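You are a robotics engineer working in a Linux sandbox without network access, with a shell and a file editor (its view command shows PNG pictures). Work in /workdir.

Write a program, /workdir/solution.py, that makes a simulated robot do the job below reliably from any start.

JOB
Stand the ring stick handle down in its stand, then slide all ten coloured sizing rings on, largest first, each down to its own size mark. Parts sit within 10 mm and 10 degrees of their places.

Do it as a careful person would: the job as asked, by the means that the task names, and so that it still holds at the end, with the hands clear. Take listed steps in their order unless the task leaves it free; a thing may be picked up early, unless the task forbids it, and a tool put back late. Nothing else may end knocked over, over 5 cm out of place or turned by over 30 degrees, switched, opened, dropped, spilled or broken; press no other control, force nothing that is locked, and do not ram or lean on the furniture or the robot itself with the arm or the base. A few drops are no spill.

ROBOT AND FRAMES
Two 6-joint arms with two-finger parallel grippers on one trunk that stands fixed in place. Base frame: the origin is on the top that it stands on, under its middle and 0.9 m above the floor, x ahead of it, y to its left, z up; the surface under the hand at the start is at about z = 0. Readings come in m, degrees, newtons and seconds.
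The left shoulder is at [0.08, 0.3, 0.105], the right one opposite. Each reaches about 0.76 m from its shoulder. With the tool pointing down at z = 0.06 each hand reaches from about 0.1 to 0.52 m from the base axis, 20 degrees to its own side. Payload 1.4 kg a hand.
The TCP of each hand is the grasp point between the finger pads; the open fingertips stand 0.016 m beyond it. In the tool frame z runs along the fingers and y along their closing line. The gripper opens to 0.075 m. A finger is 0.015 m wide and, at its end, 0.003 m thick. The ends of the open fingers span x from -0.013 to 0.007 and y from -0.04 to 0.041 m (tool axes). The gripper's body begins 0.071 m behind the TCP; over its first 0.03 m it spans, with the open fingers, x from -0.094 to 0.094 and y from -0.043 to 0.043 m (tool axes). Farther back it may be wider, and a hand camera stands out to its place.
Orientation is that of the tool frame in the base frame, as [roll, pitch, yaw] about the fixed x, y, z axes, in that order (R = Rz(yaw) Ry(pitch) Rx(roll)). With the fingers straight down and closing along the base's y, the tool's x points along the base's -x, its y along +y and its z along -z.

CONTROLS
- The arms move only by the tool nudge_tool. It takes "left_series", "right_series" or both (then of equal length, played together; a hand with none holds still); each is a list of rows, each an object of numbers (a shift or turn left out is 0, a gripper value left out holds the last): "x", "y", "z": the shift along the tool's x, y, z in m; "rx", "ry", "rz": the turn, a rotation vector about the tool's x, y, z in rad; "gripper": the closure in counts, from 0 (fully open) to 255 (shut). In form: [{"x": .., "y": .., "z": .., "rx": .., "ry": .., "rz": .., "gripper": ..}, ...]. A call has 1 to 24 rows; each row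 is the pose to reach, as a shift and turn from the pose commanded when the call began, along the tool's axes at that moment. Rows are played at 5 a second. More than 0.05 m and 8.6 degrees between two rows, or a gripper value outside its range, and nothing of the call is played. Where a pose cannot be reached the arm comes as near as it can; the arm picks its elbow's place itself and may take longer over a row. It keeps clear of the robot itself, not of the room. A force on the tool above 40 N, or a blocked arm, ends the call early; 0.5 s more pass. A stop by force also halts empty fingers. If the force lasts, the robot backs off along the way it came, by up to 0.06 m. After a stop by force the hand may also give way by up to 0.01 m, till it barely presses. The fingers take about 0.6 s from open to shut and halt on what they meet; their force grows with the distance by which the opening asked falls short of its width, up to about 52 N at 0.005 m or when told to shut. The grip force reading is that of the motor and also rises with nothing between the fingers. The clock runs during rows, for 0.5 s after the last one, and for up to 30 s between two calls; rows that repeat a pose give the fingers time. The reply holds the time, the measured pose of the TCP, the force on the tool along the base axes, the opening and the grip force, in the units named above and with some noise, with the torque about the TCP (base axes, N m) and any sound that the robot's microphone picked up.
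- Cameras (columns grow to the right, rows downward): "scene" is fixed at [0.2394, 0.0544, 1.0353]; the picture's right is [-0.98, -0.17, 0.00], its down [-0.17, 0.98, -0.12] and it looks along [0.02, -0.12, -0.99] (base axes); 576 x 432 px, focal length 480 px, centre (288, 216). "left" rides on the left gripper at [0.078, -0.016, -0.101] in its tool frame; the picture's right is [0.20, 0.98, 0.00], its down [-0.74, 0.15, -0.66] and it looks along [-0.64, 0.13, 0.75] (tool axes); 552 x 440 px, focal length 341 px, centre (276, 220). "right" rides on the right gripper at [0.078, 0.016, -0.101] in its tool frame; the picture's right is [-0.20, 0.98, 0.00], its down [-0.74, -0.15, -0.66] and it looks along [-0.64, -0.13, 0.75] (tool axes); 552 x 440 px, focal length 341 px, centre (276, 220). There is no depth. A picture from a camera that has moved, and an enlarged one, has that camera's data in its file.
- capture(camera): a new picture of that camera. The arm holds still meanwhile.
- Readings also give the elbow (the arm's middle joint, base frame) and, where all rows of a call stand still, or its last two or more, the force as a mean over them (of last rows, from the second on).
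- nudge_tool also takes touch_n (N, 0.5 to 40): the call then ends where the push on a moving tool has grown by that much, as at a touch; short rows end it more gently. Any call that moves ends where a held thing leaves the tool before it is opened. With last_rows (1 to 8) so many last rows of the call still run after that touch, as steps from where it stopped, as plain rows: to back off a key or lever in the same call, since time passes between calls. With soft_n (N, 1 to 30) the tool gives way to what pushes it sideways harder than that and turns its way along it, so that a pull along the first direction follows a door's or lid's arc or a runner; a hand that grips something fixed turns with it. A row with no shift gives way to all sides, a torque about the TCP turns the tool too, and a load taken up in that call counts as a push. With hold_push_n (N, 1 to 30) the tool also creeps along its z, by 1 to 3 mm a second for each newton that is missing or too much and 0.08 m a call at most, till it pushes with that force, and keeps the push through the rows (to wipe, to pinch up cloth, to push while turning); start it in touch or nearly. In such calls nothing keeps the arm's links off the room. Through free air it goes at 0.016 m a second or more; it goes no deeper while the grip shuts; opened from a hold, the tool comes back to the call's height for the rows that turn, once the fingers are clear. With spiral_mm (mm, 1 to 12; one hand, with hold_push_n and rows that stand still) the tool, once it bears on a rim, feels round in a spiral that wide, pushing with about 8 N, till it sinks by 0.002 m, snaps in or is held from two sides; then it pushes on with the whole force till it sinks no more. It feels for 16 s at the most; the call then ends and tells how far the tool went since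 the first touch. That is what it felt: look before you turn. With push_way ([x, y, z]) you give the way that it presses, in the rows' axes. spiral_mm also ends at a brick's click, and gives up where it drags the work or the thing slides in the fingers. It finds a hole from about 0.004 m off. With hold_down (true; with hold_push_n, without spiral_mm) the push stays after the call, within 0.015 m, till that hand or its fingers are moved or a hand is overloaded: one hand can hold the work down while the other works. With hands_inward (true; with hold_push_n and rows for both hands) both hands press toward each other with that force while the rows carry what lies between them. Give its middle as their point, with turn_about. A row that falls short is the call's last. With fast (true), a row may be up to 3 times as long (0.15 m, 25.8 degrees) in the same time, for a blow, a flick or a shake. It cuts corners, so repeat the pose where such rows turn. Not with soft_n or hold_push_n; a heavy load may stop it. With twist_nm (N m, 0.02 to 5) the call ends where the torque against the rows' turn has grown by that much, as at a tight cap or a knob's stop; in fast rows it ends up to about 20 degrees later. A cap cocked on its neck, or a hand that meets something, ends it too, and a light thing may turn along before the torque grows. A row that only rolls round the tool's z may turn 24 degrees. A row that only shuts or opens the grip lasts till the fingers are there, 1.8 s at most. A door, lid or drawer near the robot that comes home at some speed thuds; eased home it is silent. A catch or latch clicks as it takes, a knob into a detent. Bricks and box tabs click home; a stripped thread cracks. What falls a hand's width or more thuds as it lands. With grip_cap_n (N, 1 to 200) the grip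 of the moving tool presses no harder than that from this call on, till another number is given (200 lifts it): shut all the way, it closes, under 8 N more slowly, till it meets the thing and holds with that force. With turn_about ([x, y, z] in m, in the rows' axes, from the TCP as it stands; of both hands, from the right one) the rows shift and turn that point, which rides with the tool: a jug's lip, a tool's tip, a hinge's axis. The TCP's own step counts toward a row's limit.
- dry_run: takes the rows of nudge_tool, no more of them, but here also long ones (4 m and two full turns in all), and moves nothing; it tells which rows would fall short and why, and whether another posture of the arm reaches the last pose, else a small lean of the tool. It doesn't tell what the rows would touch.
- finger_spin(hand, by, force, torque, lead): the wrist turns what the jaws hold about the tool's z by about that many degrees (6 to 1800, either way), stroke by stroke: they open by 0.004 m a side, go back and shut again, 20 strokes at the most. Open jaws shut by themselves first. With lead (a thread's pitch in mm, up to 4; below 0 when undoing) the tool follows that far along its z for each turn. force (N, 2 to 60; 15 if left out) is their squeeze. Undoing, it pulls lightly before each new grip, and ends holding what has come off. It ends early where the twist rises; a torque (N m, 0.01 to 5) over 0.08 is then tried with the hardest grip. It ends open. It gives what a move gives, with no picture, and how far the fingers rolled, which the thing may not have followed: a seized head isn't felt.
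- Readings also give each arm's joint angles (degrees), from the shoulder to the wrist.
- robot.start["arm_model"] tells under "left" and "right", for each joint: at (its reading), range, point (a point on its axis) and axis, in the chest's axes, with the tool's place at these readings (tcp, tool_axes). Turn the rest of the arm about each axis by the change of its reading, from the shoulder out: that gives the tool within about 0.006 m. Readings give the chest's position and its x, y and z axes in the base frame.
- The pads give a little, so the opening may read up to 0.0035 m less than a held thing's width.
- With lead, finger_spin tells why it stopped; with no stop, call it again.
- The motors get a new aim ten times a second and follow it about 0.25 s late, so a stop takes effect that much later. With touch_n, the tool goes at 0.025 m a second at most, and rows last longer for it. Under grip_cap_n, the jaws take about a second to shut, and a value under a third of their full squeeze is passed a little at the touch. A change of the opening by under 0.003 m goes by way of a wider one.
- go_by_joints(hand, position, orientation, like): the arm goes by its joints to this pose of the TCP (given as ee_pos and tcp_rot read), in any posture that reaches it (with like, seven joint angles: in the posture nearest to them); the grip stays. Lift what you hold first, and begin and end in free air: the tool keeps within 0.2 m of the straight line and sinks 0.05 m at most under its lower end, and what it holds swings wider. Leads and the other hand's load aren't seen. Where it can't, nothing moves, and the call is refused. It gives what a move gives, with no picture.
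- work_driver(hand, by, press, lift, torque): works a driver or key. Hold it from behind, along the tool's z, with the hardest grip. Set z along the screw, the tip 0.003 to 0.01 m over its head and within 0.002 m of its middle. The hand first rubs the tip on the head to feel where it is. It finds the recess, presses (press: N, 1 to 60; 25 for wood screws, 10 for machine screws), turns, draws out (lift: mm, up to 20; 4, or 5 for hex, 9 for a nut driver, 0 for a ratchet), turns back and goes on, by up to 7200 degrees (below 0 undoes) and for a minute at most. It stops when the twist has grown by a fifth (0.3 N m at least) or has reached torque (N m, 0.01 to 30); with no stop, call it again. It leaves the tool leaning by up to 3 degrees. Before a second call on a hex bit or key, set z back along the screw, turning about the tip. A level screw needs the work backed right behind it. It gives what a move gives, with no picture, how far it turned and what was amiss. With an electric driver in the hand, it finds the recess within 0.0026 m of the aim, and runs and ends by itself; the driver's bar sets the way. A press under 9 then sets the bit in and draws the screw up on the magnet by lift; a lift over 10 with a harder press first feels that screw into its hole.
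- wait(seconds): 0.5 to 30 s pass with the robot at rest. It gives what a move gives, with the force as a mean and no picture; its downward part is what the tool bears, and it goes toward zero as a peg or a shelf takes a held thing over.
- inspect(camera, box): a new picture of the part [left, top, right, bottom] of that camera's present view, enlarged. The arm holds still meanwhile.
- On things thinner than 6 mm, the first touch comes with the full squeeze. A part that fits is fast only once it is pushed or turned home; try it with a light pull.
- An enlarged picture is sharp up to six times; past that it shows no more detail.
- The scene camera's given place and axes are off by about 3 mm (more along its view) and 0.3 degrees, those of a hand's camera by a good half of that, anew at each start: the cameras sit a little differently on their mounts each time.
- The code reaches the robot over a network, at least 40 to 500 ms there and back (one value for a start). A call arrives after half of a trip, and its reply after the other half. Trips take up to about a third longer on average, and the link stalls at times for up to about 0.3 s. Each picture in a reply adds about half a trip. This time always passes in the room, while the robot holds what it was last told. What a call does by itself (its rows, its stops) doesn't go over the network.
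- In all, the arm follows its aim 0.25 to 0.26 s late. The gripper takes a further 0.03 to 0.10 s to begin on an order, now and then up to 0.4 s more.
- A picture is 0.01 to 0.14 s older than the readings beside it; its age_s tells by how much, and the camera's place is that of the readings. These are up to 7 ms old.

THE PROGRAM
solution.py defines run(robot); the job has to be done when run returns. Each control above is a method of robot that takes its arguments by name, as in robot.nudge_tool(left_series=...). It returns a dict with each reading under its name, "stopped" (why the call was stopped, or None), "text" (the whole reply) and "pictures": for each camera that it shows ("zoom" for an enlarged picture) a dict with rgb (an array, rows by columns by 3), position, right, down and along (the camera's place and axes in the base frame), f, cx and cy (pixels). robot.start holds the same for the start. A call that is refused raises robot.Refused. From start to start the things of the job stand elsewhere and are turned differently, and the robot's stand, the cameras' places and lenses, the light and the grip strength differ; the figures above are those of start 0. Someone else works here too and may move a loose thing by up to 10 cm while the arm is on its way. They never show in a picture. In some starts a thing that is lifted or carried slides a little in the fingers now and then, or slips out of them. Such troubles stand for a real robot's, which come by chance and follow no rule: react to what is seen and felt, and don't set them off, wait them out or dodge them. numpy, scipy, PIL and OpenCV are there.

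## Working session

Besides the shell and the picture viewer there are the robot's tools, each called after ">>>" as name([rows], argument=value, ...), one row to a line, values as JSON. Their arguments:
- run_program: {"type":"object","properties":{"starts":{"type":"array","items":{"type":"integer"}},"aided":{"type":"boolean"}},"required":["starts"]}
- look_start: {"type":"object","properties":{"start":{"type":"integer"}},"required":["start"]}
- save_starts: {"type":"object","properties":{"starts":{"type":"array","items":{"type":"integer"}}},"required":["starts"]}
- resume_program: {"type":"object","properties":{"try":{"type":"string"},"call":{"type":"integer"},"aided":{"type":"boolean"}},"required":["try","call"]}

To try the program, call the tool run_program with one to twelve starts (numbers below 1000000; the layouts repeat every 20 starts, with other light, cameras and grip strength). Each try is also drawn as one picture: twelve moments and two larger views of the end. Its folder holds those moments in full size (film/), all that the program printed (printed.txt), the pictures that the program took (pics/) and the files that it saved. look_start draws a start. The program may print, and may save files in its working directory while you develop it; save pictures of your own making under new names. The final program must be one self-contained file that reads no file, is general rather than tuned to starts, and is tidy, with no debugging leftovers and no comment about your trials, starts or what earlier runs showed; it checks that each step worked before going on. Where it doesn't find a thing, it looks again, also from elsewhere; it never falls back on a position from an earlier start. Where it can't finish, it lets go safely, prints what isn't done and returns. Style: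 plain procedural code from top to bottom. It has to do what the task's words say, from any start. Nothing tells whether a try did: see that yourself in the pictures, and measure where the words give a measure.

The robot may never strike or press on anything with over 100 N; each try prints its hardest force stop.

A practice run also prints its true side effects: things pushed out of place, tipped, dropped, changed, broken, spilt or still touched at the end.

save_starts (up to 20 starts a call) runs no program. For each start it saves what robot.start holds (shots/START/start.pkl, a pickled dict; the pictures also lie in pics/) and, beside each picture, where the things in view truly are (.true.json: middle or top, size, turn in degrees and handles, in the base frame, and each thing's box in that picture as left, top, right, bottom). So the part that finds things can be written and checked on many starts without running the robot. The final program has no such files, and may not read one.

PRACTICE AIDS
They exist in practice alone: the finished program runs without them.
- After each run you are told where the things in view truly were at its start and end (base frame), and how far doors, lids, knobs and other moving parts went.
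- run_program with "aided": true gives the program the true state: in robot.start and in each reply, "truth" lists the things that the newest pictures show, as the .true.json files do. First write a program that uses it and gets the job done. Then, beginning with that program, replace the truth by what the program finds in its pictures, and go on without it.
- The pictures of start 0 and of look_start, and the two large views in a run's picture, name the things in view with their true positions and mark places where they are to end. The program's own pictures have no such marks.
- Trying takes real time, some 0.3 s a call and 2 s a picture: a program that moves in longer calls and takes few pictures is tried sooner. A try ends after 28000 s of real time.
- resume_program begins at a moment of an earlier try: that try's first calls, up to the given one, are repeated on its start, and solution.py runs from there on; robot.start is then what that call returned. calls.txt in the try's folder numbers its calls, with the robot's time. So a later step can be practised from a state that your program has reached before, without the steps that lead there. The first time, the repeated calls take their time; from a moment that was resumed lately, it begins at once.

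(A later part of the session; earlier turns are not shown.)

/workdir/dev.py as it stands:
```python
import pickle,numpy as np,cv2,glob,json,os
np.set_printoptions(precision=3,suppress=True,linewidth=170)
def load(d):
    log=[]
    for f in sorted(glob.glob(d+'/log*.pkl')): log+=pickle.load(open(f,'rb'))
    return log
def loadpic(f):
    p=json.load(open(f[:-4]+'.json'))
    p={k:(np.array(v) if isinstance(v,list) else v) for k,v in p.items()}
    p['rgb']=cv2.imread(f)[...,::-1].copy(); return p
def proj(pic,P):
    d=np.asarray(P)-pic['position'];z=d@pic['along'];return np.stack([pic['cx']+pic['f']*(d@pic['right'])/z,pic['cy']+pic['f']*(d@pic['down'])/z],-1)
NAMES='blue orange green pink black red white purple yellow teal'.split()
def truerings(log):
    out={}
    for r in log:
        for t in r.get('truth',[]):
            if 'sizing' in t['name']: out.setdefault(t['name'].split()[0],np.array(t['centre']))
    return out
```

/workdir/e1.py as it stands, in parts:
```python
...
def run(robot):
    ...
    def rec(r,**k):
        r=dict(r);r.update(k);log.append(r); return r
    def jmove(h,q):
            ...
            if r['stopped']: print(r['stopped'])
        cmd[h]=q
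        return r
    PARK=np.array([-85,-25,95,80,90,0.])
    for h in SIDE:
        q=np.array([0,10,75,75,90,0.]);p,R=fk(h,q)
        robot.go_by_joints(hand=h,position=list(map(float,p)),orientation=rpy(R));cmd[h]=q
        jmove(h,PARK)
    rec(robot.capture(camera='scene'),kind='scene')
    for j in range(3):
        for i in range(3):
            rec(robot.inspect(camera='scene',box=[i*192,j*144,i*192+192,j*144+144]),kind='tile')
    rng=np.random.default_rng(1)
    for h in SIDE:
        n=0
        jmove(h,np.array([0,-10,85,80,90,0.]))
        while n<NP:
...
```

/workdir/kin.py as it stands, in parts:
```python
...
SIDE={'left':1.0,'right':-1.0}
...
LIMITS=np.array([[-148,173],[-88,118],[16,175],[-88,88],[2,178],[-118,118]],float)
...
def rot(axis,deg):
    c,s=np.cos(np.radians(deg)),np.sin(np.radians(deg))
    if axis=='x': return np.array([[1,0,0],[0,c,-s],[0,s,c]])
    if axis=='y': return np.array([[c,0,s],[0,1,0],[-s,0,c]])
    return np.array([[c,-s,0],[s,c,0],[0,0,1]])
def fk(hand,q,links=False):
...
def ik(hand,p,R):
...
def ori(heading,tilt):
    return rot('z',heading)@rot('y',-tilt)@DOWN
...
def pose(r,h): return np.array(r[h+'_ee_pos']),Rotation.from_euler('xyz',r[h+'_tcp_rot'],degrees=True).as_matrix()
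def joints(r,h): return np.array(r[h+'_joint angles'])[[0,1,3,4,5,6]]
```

View /workdir/pics/m.png

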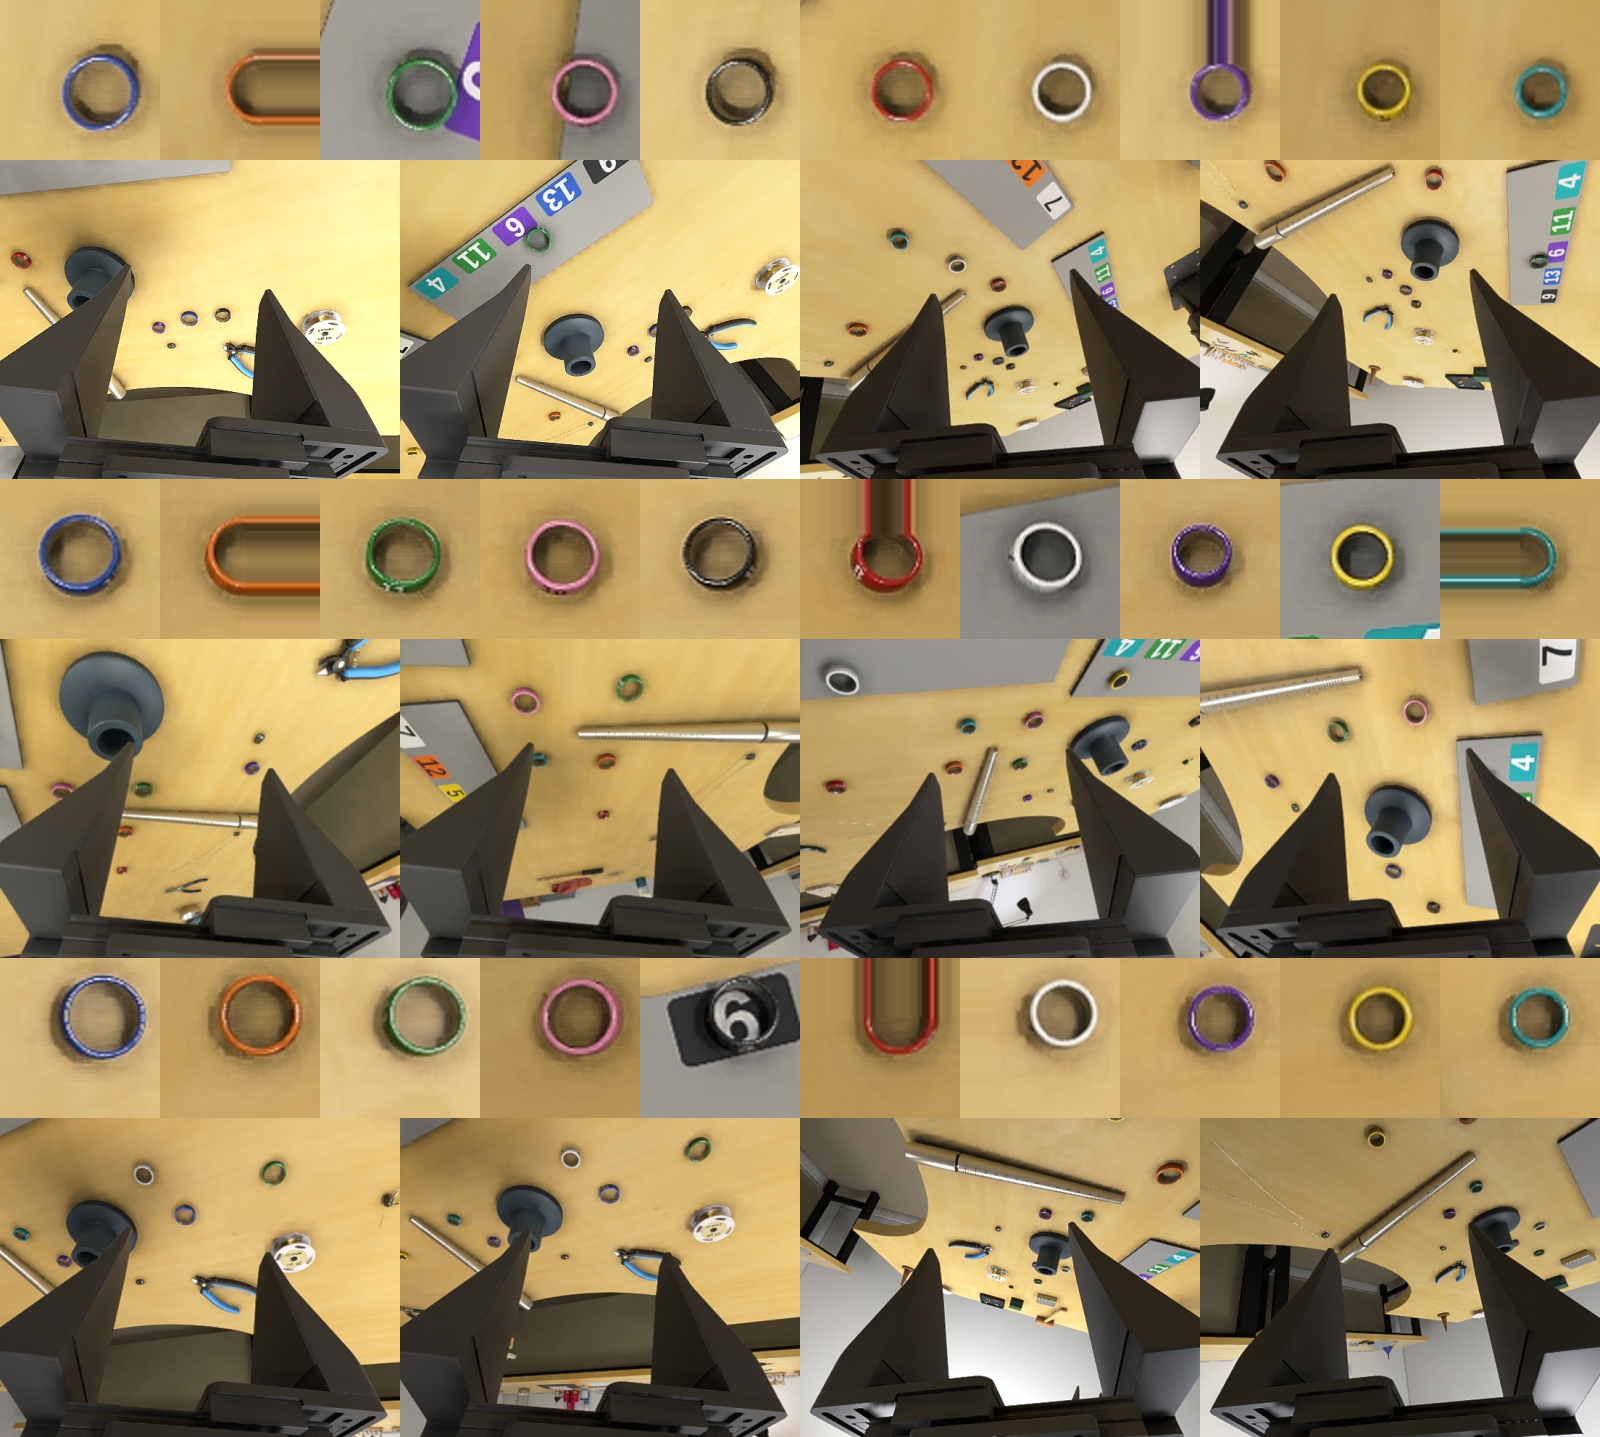

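```bash
cd /workdir; cat > vis0.py <<'EOF'
import numpy as np,cv2
NAMES='blue orange green pink black red white purple yellow teal'.split()
HUE={'blue':(226,14,.25,.5),'orange':(22,7,.6,.75),'green':(120,24,.25,.45),'pink':(343,16,.18,.3),'red':(2,9,.55,.7),'purple':(274,18,.25,.5),'yellow':(49,5,.62,.76),'teal':(176,16,.3,.5)}
def ramp(x,a,b): return np.clip((x-a)/(b-a),0,1)
def proj(pic,P):
    d=np.asarray(P)-pic['position'];z=d@pic['along'];return np.stack([pic['cx']+pic['f']*(d@pic['right'])/z,pic['cy']+pic['f']*(d@pic['down'])/z],-1)-.5
def like(rgb,n):
    hsv=cv2.cvtColor(rgb.astype('f4')/255,cv2.COLOR_RGB2HSV);h,s,v=hsv[...,0],hsv[...,1],hsv[...,2]
    if n=='white': return ramp(s,.33,.18)*ramp(v,.5,.8)
    if n=='black': return ramp(v,.4,.2)*ramp(s,.7,.4)
    h0,w,a,b=HUE[n];o=np.exp(-.5*(((h-h0+180)%360-180)/w)**4)*ramp(s,a,b)*ramp(v,.08,.2)
    return o*ramp(s,.7,.55) if n=='pink' else o
def outer(n): return (11.63+0.8128*(13-NAMES.index(n))+3.87)/2000
A=np.linspace(0,2*np.pi,48,endpoint=False);CIRC=np.c_[np.cos(A),np.sin(A),0*A]
def spot(pic,n,P,win):
    c=proj(pic,P);H,W=pic['rgb'].shape[:2]
    if (P-pic['position'])@pic['along']<0.05 or not(-20<c[0]<W+20 and -20<c[1]<H+20): return None
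    ro=outer(n);o=proj(pic,np.vstack([P+CIRC*(ro-.0004)+[0,0,z] for z in(-.004,.004)]+[P+CIRC*ro]))-c;i=proj(pic,P+CIRC*(ro-.0019)+[0,0,.004])-c
    k=int(abs(o).max()+4);m=np.zeros((8*k+4,8*k+4),'u1')
    f=lambda p:np.round(((p+k+.5)*4-.5)*16).astype('i4')
    cv2.fillConvexPoly(m,cv2.convexHull(f(o)),255,8,4);cv2.fillConvexPoly(m,f(i),0,8,4)
    m=cv2.resize(m,None,fx=.25,fy=.25,interpolation=cv2.INTER_AREA).astype('f4')/255
    t=m/m.sum()-(1-m)/(1-m).sum()
    s=cv2.filter2D(like(pic['rgb'],n).astype('f4'),-1,t,borderType=cv2.BORDER_CONSTANT)
    Y,X=np.mgrid[:H,:W];ok=(np.hypot(X-c[0],Y-c[1])<win)&(X>k-3)&(Y>k-3)&(X<W-k+2)&(Y<H-k+2)
    if not ok.any(): return None
    y,x=np.unravel_index(np.argmax(np.where(ok,s,-9)),s.shape)
    if s[y,x]<s[y-1:y+2,x-1:x+2].max(): return None
    sub=lambda a,b,c:.5*(a-c)/(a-2*b+c-1e-9)
    return np.array([x+sub(*s[y,x-1:x+2]),y+sub(*s[y-1:y+2,x])]),s[y,x]
EOF
cat > cal0.py <<'EOF'
from dev import *
from kin import *
from vis0 import *
from scipy.optimize import least_squares
D={}
for st in (0,1,7):
    log=load(f'runs/004_start{st}');T=truerings(log)
    for h in SIDE:
        V=[r for r in log if r['kind']=='view' and r['hand']==h];out=[]
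        for r in V:
            pic=r['pictures'][h];obs=[]
            for n in NAMES:
                if n in('black','white'): continue
                s=spot(pic,n,T[n],70)
                if s and s[1]>0.35: obs.append((T[n],s[0]))
            p,R=pose(r,h)
            out.append(dict(q=joints(r,h),cmd=r['cmd'],obs=obs,cp=pic['position'],cR=np.c_[pic['right'],pic['down'],pic['along']],p=p,R=R))
        D[st,h]=out;print(st,h,[len(o['obs']) for o in out])
pickle.dump(D,open('cal.pkl','wb'))
EOF
python3 cal0.py
cat > cal1.py <<'EOF'
from dev import *
from kin import *
from scipy.optimize import least_squares
D=pickle.load(open('cal.pkl','rb'))
def grav(h,q):
    def U(q):
        sh,el,w1,w2,p,R=fk(h,q,True)
        return 1.2*(sh[2]+el[2])/2+0.9*(el[2]+w1[2])/2+0.45*(w1[2]+w2[2])/2+0.4*w2[2]+0.6*(w2[2]+0.06*R[2,2])
    return np.array([-(U(q+e)-U(q-e))/np.radians(2)*9.8 for e in np.eye(6)])
for (st,h),V in D.items():
    mp=np.median([v['R'].T@(v['cp']-v['p']) for v in V],0);mR=Rotation.from_matrix([v['R'].T@v['cR'] for v in V]).mean().as_matrix()
    for v in V:
        R=v['cR']@mR.T;v['q2']=ik(h,v['cp']-R@mp,R);v['g']=grav(h,v['q']);v['s']=np.clip((v['q']-v['cmd'])/.3,-1,1)
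    def res(x,use):
        x=x*use;o=[]
        for v in V:
            if not v['obs']: continue
            p,R=fk(h,v['q2']+x[:6]+x[6:12]*v['g']+x[12:18]*v['s']+x[24:30]*np.tanh(v['g']/.05)+x[36:42]*(v['q2']-[30,0,90,70,90,0])/57)
            B=Rotation.from_rotvec(np.radians(x[33:36])).as_matrix();o0=np.array([.06,.3*SIDE[h],0]);p=B@(p-o0)+o0+x[30:33]/1e3;R=B@R
            C=p+R@(mp+x[18:21]/1e3);Rc=R@mR@Rotation.from_rotvec(np.radians(x[21:24])).as_matrix()
            d=(np.array([a for a,b in v['obs']])-C)@Rc
            o.append((341*d[:,:2]/d[:,2:]+[275.5,219.5]-np.array([b for a,b in v['obs']])).ravel())
        return np.concatenate(o)
    x=np.zeros(42);print(st,h)
    for name,idx in (('off',[0]),('off+mount',[0,3]),('+flex',[0,1,3]),('+lash',[0,1,2,3]),('+gsign',[0,1,3,4]),('base',[0,1,3,5]),('gain',[0,1,3,6])):
        use=np.zeros((7,6));use[idx]=1;use=use.ravel();ii=use>0
        pr=np.r_[[.1]*6,[.3]*6,[.3]*6,[.4]*3,[4]*3,[.3]*6,[.1]*6,[.2]*6]
        def f(y):
            z=np.zeros(42);z[ii]=y;return np.r_[res(z,use),y*pr[ii]]
        y=x[ii]
        for sc in ((10,3,.7) if name=='off' else (.7,)): y=least_squares(f,y,loss='cauchy',f_scale=sc,max_nfev=20).x
        z=np.zeros(42);z[ii]=y
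        if name in('off','+flex'): x=z
        print('  %-10s med %.2f p80 %.2f'%(name,np.median(abs(res(z,use))),np.percentile(abs(res(z,use)),80)),' | '.join(' '.join('%.2f'%a for a in b) for b in y.reshape(-1,6)))
EOF
python3 cal1.py
```

```text
0 left [1, 3, 3, 2, 2, 3, 2, 2, 3, 3, 1, 2, 2, 2, 2, 4, 2, 3, 3, 4, 2, 1, 3, 1, 2, 1, 3, 3, 1, 3]
0 right [1, 1, 1, 2, 3, 1, 1, 0, 1, 3, 1, 1, 2, 1, 0, 2, 1, 1, 3, 2, 2, 1, 1, 1, 2, 1, 1, 1, 2, 1]
1 left [2, 0, 2, 2, 2, 2, 3, 2, 4, 2, 2, 3, 2, 3, 0, 2, 3, 3, 1, 1, 1, 3, 4, 3, 1, 2, 1, 3, 2, 2]
1 right [1, 0, 0, 4, 1, 3, 0, 0, 2, 1, 2, 0, 0, 2, 1, 2, 2, 0, 2, 2, 2, 3, 2, 2, 0, 1, 2, 3, 1, 1]
7 left [1, 2, 1, 3, 1, 3, 0, 0, 1, 0, 2, 0, 4, 1, 5, 1, 3, 2, 2, 3, 3, 1, 3, 2, 4, 3, 0, 3, 3, 0]
7 right [1, 2, 0, 1, 0, 0, 0, 0, 1, 0, 0, 1, 0, 0, 0, 1, 2, 2, 3, 1, 1, 0, 3, 1, 0, 2, 1, 2, 1, 0]
0 left
  off        med 2.28 p80 4.73 -1.42 2.44 -1.60 2.55 -0.38 1.32
  off+mount  med 1.95 p80 4.56 -1.26 2.68 -2.45 3.86 -0.31 0.29 | -0.82 5.65 0.08 -0.16 -0.02 -1.07
  +flex      med 1.75 p80 3.92 -1.27 2.76 -2.04 2.61 -0.18 0.73 | -0.00 -0.00 0.05 1.02 -2.32 0.00 | -2.33 4.72 -0.35 -0.00 -0.06 -0.49
  +lash      med 1.17 p80 2.93 -1.56 2.93 -3.91 3.43 -0.51 0.64 | 0.00 -0.04 0.28 0.55 -2.11 -0.00 | 0.31 0.18 -0.01 0.09 0.17 -0.08 | -0.98 6.12 0.83 0.05 -0.07 -0.44
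  +gsign     med 1.47 p80 3.07 -1.00 2.66 -5.50 4.03 0.12 -0.72 | 0.00 0.02 0.61 0.97 -0.64 -0.00 | -0.65 8.74 3.66 0.01 -0.01 -2.36 | -0.00 -0.19 -0.39 -0.33 -0.05 0.00
  base       med 0.51 p80 1.21 0.08 0.42 -0.81 2.96 -0.61 2.51 | 0.00 0.07 0.30 0.59 2.35 -0.00 | -2.46 1.18 -0.34 0.01 -0.02 -0.04 | 19.59 2.29 -2.83 -0.40 -1.18 -0.08
  gain       med 1.17 p80 3.28 -1.30 4.01 -5.79 3.56 -0.42 0.07 | -0.00 -0.27 0.74 -0.58 -26.22 -0.00 | 0.32 6.91 0.25 -0.07 -0.01 -1.31 | -0.39 -0.47 -1.43 -0.84 -8.36 0.12
0 right
  off        med 2.10 p80 5.67 1.34 -3.57 3.12 -4.89 0.57 1.48
  off+mount  med 1.65 p80 5.15 1.53 -3.50 4.26 -5.85 0.70 1.57 | 0.20 1.20 -5.33 -0.49 -0.05 -0.42
  +flex      med 0.86 p80 4.17 1.38 -4.21 3.49 -4.52 0.45 1.63 | 0.00 0.18 -0.07 -0.35 2.19 -0.00 | -0.59 1.13 -0.59 -0.06 -0.00 -1.21
  +lash      med 0.71 p80 3.79 1.18 -4.25 3.30 -4.58 0.35 1.39 | 0.00 0.15 -0.01 -0.22 2.27 0.00 | 0.09 -0.08 0.02 0.01 -0.02 0.03 | -0.44 1.18 -0.82 -0.05 -0.01 -1.06
  +gsign     med 0.81 p80 4.03 1.28 -4.35 3.47 -4.53 0.36 1.50 | 0.00 0.18 -0.12 -0.24 2.61 0.00 | -0.65 0.98 -0.95 -0.07 -0.00 -1.18 | -0.00 0.20 0.32 -0.09 -0.07 0.00
  base       med 0.30 p80 2.10 0.09 -2.50 1.55 -4.72 0.60 -0.18 | 0.00 0.07 0.04 -0.48 -0.94 -0.00 | -0.81 -1.09 -6.40 0.00 -0.00 0.02 | -11.90 2.85 -1.62 0.16 0.77 0.09
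  gain       med 0.56 p80 3.45 1.14 -0.61 3.09 -3.66 0.47 1.15 | -0.00 -0.49 -0.21 -0.06 -0.14 0.00 | -0.55 2.22 0.06 0.06 -0.02 -0.63 | 0.72 5.88 0.75 -0.66 -0.75 0.41
1 left
  off        med 1.03 p80 2.45 -0.65 0.01 0.87 -0.17 -0.61 -0.10
  off+mount  med 0.58 p80 1.75 -0.37 0.51 0.59 0.06 -0.02 -0.83 | -0.08 0.76 0.43 -0.54 -0.02 -0.91
  +flex      med 0.47 p80 1.56 -0.37 0.54 0.35 0.61 0.09 -0.67 | -0.00 0.01 -0.10 0.50 1.49 0.00 | 0.74 -0.47 4.86 -0.93 -0.06 -0.81
  +lash      med 0.38 p80 1.03 -0.35 0.39 2.04 -0.37 0.12 -0.65 | -0.00 0.01 -0.25 0.51 -0.03 0.00 | 0.20 -0.09 -0.00 -0.01 0.09 0.08 | 0.03 -0.08 0.07 -0.75 -0.06 -0.66
  +gsign     med 0.49 p80 1.48 -0.49 0.20 -0.15 0.46 -0.00 -0.96 | -0.00 0.03 0.01 0.50 0.25 0.00 | -0.24 -0.16 5.50 -0.70 -0.04 -1.04 | -0.00 -0.05 -0.02 0.23 0.24 0.00
  base       med 0.39 p80 0.97 0.07 1.32 -4.11 2.50 0.14 0.37 | -0.00 -0.00 0.42 -0.17 1.04 0.00 | -1.92 -1.25 0.02 -0.59 -0.27 -0.05 | 5.20 0.87 -12.01 0.25 -1.46 -0.06
  gain       med 0.48 p80 1.46 -0.33 1.16 -0.38 -1.10 -0.03 -0.62 | 0.00 -0.15 0.39 0.48 -0.12 -0.00 | 0.19 -0.51 0.84 -0.89 -0.06 -0.89 | -0.27 0.46 -0.48 0.75 -0.09 -0.11
1 right
  off        med 1.02 p80 2.30 1.31 -2.47 2.19 -0.73 3.08 -1.68
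  off+mount  med 0.89 p80 2.41 1.31 -2.43 2.13 -0.68 3.08 -1.66 | -1.05 -0.09 0.59 0.14 -0.04 -0.04
  +flex      med 0.57 p80 1.87 1.27 -1.75 1.07 -0.79 3.45 -1.49 | 0.00 0.03 0.08 0.90 -1.95 -0.00 | 1.00 1.74 0.33 0.02 0.06 0.02
  +lash      med 0.45 p80 1.73 1.36 -0.30 0.28 -0.27 3.11 -1.81 | -0.00 -0.15 0.10 -0.16 -0.92 0.00 | 0.29 -0.02 0.07 0.06 0.11 -0.16 | 1.51 0.34 0.69 0.06 -0.02 -0.03
  +gsign     med 0.56 p80 1.99 1.27 -2.15 0.31 -0.55 3.36 -1.47 | -0.00 -0.02 0.18 0.79 -0.97 -0.00 | 0.86 1.42 1.13 0.06 0.05 0.02 | 0.00 0.54 0.03 0.05 -0.04 0.00
  base       med 0.42 p80 0.93 0.52 -4.52 1.05 0.56 3.15 -1.36 | 0.00 0.23 0.17 0.92 0.31 -0.00 | -0.26 1.35 -2.79 -0.05 0.08 0.03 | 7.35 5.00 -0.54 -1.89 1.04 0.52
  gain       med 0.54 p80 1.28 1.16 -0.65 -1.15 -1.31 3.12 -1.58 | 0.00 -0.16 0.64 1.06 -0.52 -0.00 | -0.43 1.61 -0.60 -0.09 -0.00 -0.03 | -1.61 0.68 -0.64 0.15 -0.55 -0.69
7 left
  off        med 1.06 p80 2.13 0.22 0.89 0.05 -1.12 0.13 -0.59
  off+mount  med 0.86 p80 1.91 0.12 0.78 0.75 -1.76 0.03 -0.75 | -1.66 1.43 -3.77 0.33 -0.07 -0.09
  +flex      med 0.66 p80 1.62 0.01 -0.42 -3.13 -0.51 -0.15 -0.79 | -0.00 0.07 0.69 -0.02 2.49 -0.00 | -2.71 2.99 0.71 0.49 -0.04 -0.05
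  +lash      med 0.41 p80 0.88 0.15 0.12 -0.90 -1.05 0.07 -0.59 | -0.00 0.05 0.23 0.36 1.01 0.00 | 0.19 0.03 0.02 0.01 0.12 0.06 | 0.21 -0.20 0.35 0.08 0.09 0.08
  +gsign     med 0.67 p80 1.54 0.05 0.02 -4.23 1.13 -0.01 -0.73 | -0.00 0.06 0.75 -0.03 1.17 -0.00 | -0.49 1.96 3.99 0.21 -0.01 -0.03 | -0.00 0.00 -0.35 -0.72 0.30 0.00
  base       med 0.61 p80 1.60 0.06 -0.69 -1.92 -0.79 -0.08 -0.72 | -0.00 0.11 0.56 0.25 3.00 -0.00 | -3.63 2.59 0.39 0.60 0.04 0.01 | 1.85 -1.55 -1.47 -0.44 -0.31 -0.06
  gain       med 0.61 p80 1.55 0.10 -1.16 -1.37 -0.58 -0.10 -0.71 | -0.00 0.24 0.32 0.06 -0.32 0.00 | -2.02 1.68 1.52 0.34 0.04 0.01 | -0.35 -1.49 -0.18 -0.18 -0.95 -0.12
7 right
  off        med 1.41 p80 2.93 -0.73 1.90 -2.05 1.27 -1.43 -1.22
  off+mount  med 0.59 p80 2.04 -0.84 0.48 -0.58 0.62 -1.46 -0.98 | -7.59 -2.04 -0.94 0.99 0.04 0.06
  +flex      med 0.40 p80 1.38 -0.67 0.33 -3.30 0.12 -1.15 -0.89 | -0.00 -0.02 0.66 0.61 -1.69 0.00 | -3.24 -0.12 -0.12 0.06 0.02 0.02
  +lash      med 0.28 p80 1.13 -0.78 1.08 -3.67 0.42 -1.32 -0.83 | -0.00 -0.07 0.64 0.50 -0.81 0.00 | 0.16 0.14 0.06 0.01 0.06 0.13 | -3.10 -0.43 -0.50 0.01 0.06 0.06
  +gsign     med 0.34 p80 1.15 -0.66 0.39 -3.19 0.19 -1.14 -0.90 | -0.00 -0.02 0.68 0.38 -0.35 0.00 | -3.37 -0.14 -0.58 0.04 0.01 0.01 | -0.00 0.16 -0.30 0.02 -0.23 0.00
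  base       med 0.36 p80 1.12 -0.30 1.10 -1.96 0.35 -1.32 -0.82 | 0.00 -0.02 0.36 0.57 0.12 0.00 | -3.15 -0.53 -0.42 0.03 0.06 0.07 | 2.44 0.44 -0.29 0.00 -0.65 -0.30
  gain       med 0.32 p80 1.31 -0.76 0.94 -3.76 0.17 -1.29 -0.93 | -0.00 -0.11 0.73 0.58 -0.16 -0.00 | -3.02 -0.32 -0.30 0.02 0.02 0.02 | -0.38 0.68 -0.02 0.15 0.11 -0.09
```

```bash
cd /workdir; python3 - <<'EOF'
s=open('e1.py').read()
a=s.index("    rec(robot.capture(camera='scene')")
s=s[:a]+'''    robot.nudge_tool(left_series=[{'gripper':245}],right_series=[{'gripper':245}])
    rec(robot.capture(camera='scene'),kind='scene')
    for j in range(4):
        for i in range(4):
            rec(robot.inspect(camera='scene',box=[i*144,j*108,i*144+144,j*108+108]),kind='tile')
    for h in SIDE:
        jmove(h,np.array([0,-10,85,80,90,0.]))
        for q in VIEWS:
            q=np.array(q,float); r=jmove(h,q); c=robot.capture(camera=h)
            rec(r,kind='view',hand=h,cmd=q,pictures=c['pictures'],truth=c['truth'])
        jmove(h,np.array([0,-10,85,80,90,0.]))
        jmove(h,PARK)
    pickle.dump(log,open('log.pkl','wb'))
'''
from kin import *
V=[]
for az,d,z,tilt,hd,side in [(5,.17,.14,0,15,0),(40,.2,.15,0,60,10),(30,.33,.14,0,20,-15),(10,.36,.15,10,90,0),(40,.45,.15,15,115,0),(62,.42,.15,15,40,0),(55,.33,.3,42,60,0),(45,.3,.14,30,60,0),
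                            (60,.35,.14,0,100,-10),(25,.25,.22,25,30,0),(50,.5,.14,25,70,15),(0,.25,.2,20,60,20),(35,.42,.25,38,65,0),(60,.3,.15,0,10,0),(20,.42,.14,5,80,15),(45,.25,.18,10,45,-20)]:
    p=np.array([0.06+d*np.cos(np.radians(az)),(0.3-d*np.sin(np.radians(az))),z]);R=ori(-hd,tilt)@rot('x',side)
    q=ik('left',p,R);q=np.round(np.clip(q,LIMITS[:,0]+4,LIMITS[:,1]-4));p,R=fk('left',q);print(q,p.round(3),(p+R@[.089,0,-.111]).round(3));V.append([int(v) for v in q])
open('e2.py','w').write(s+'VIEWS=%r\n'%V)
EOF
cat kin.py e2.py > solution.py
```

```text
[  7. -13. 112.  80.  90.  -8.] [0.232 0.285 0.142] [0.144 0.308 0.252]
[ 37.  -3. 103.  84.  81. -23.] [0.215 0.172 0.148] [0.186 0.258 0.257]
[ 35.  26.  70.  84. 104.  16.] [0.358 0.126 0.138] [0.258 0.134 0.24 ]
[ 12.  20.  74.  84.  80. -78.] [0.413 0.239 0.15 ] [0.414 0.346 0.244]
[ 40.  51.  22.  84.  76. -75.] [ 0.465 -0.038  0.17 ] [0.493 0.082 0.241]
[62. 31. 58. 77. 96. 21.] [ 0.258 -0.069  0.152] [0.17  0.005 0.236]
[53. -6. 76. 68. 86. -5.] [0.253 0.032 0.3  ] [0.181 0.152 0.322]
[ 42. -11. 113.  49.  81. -15.] [0.274 0.088 0.141] [0.207 0.202 0.192]
[ 68.  20.  78.  76.  98. -33.] [ 0.234 -0.006  0.14 ] [0.232 0.086 0.249]
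[ 24. -14.  96.  74.  88.  -5.] [0.286 0.197 0.217] [0.175 0.259 0.282]Traceback (most recent call last):
  File "<stdin>", line 22, in <module>
    return _wrapfunc(a, 'clip', a_min, a_max, out=out, **kwargs)
    return _wrapit(obj, method, *args, **kwds)
    result = getattr(arr, method)(*args, **kwds)
    return um.clip(a, min, max, out=out, **kwargs)
           ~~~~~~~^^^^^^^^^^^^^^^^^^^^^^^^^^^^^^^^
TypeError: '>=' not supported between instances of 'NoneType' and 'float'
cat: e2.py: No such file or directory
```

```bash
cd /workdir; python3 - <<'EOF'
s=open('e1.py').read()
a=s.index("    rec(robot.capture(camera='scene')")
s=s[:a]+'''    robot.nudge_tool(left_series=[{'gripper':245}],right_series=[{'gripper':245}])
    rec(robot.capture(camera='scene'),kind='scene')
    for j in range(4):
        for i in range(4):
            rec(robot.inspect(camera='scene',box=[i*144,j*108,i*144+144,j*108+108]),kind='tile')
    for h in SIDE:
        jmove(h,np.array([0,-10,85,80,90,0.]))
        for q in VIEWS:
            q=np.array(q,float); r=jmove(h,q); c=robot.capture(camera=h)
            rec(r,kind='view',hand=h,cmd=q,pictures=c['pictures'],truth=c['truth'])
        jmove(h,np.array([0,-10,85,80,90,0.]))
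        jmove(h,PARK)
    pickle.dump(log,open('log.pkl','wb'))
'''
from kin import *
V=[[7,-13,112,80,90,-8],[37,-3,103,84,81,-23],[35,26,70,84,104,16],[12,20,74,84,80,-78],[40,48,32,84,76,-75],[62,31,58,77,96,21],[53,-6,76,68,86,-5],[42,-11,113,49,81,-15],[68,20,78,76,98,-33],[24,-14,96,74,88,-5],
[50,42,40,66,80,-25],[0,-5,95,70,70,-55],[35,15,62,66,75,-30],[60,10,88,78,100,45],[20,32,58,80,72,-60],[48,0,95,76,112,0]]
for q in V:
    p,R=fk('left',q);print(q,p.round(3),(p+R@[.089,0,-.111]).round(3),(p+R@[-.095,0,-.05]).round(3))
open('e2.py','w').write(s+'VIEWS=%r\n'%V)
EOF
cat kin.py e2.py > solution.py
```

```text
[7, -13, 112, 80, 90, -8] [0.232 0.285 0.142] [0.144 0.308 0.252] [0.323 0.261 0.194]
[37, -3, 103, 84, 81, -23] [0.215 0.172 0.148] [0.186 0.258 0.257] [0.27  0.094 0.197]
[35, 26, 70, 84, 104, 16] [0.358 0.126 0.138] [0.258 0.134 0.24 ] [0.44  0.085 0.193]
[12, 20, 74, 84, 80, -78] [0.413 0.239 0.15 ] [0.414 0.346 0.244] [0.413 0.154 0.216]
[40, 48, 32, 84, 76, -75] [ 0.447 -0.023  0.144] [0.482 0.091 0.221] [ 0.4   -0.085  0.219]
[62, 31, 58, 77, 96, 21] [ 0.258 -0.069  0.152] [0.17  0.005 0.236] [ 0.318 -0.12   0.225]
[53, -6, 76, 68, 86, -5] [0.253 0.032 0.3  ] [0.181 0.152 0.322] [ 0.271 -0.     0.401]
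[42, -11, 113, 49, 81, -15] [0.274 0.088 0.141] [0.207 0.202 0.192] [0.303 0.039 0.232]
[68, 20, 78, 76, 98, -33] [ 0.234 -0.006  0.14 ] [0.232 0.086 0.249] [ 0.208 -0.097  0.191]
[24, -14, 96, 74, 88, -5] [0.286 0.197 0.217] [0.175 0.259 0.282] [0.344 0.164 0.302]
[50, 42, 40, 66, 80, -25] [ 0.389 -0.109  0.169] [0.353 0.022 0.214] [ 0.393 -0.162  0.262]
[0, -5, 95, 70, 70, -55] [0.361 0.277 0.191] [0.286 0.383 0.249] [0.387 0.221 0.279]
[35, 15, 62, 66, 75, -30] [0.398 0.037 0.259] [0.341 0.164 0.289] [ 0.403 -0.007  0.357]
[60, 10, 88, 78, 100, 45] [0.21  0.037 0.146] [0.105 0.057 0.239] [0.291 0.011 0.211]
[20, 32, 58, 80, 72, -60] [0.455 0.14  0.145] [0.437 0.261 0.218] [0.465 0.07  0.225]
[48, 0, 95, 76, 112, 0] [0.281 0.147 0.175] [0.181 0.197 0.263] [0.325 0.07  0.236]
```

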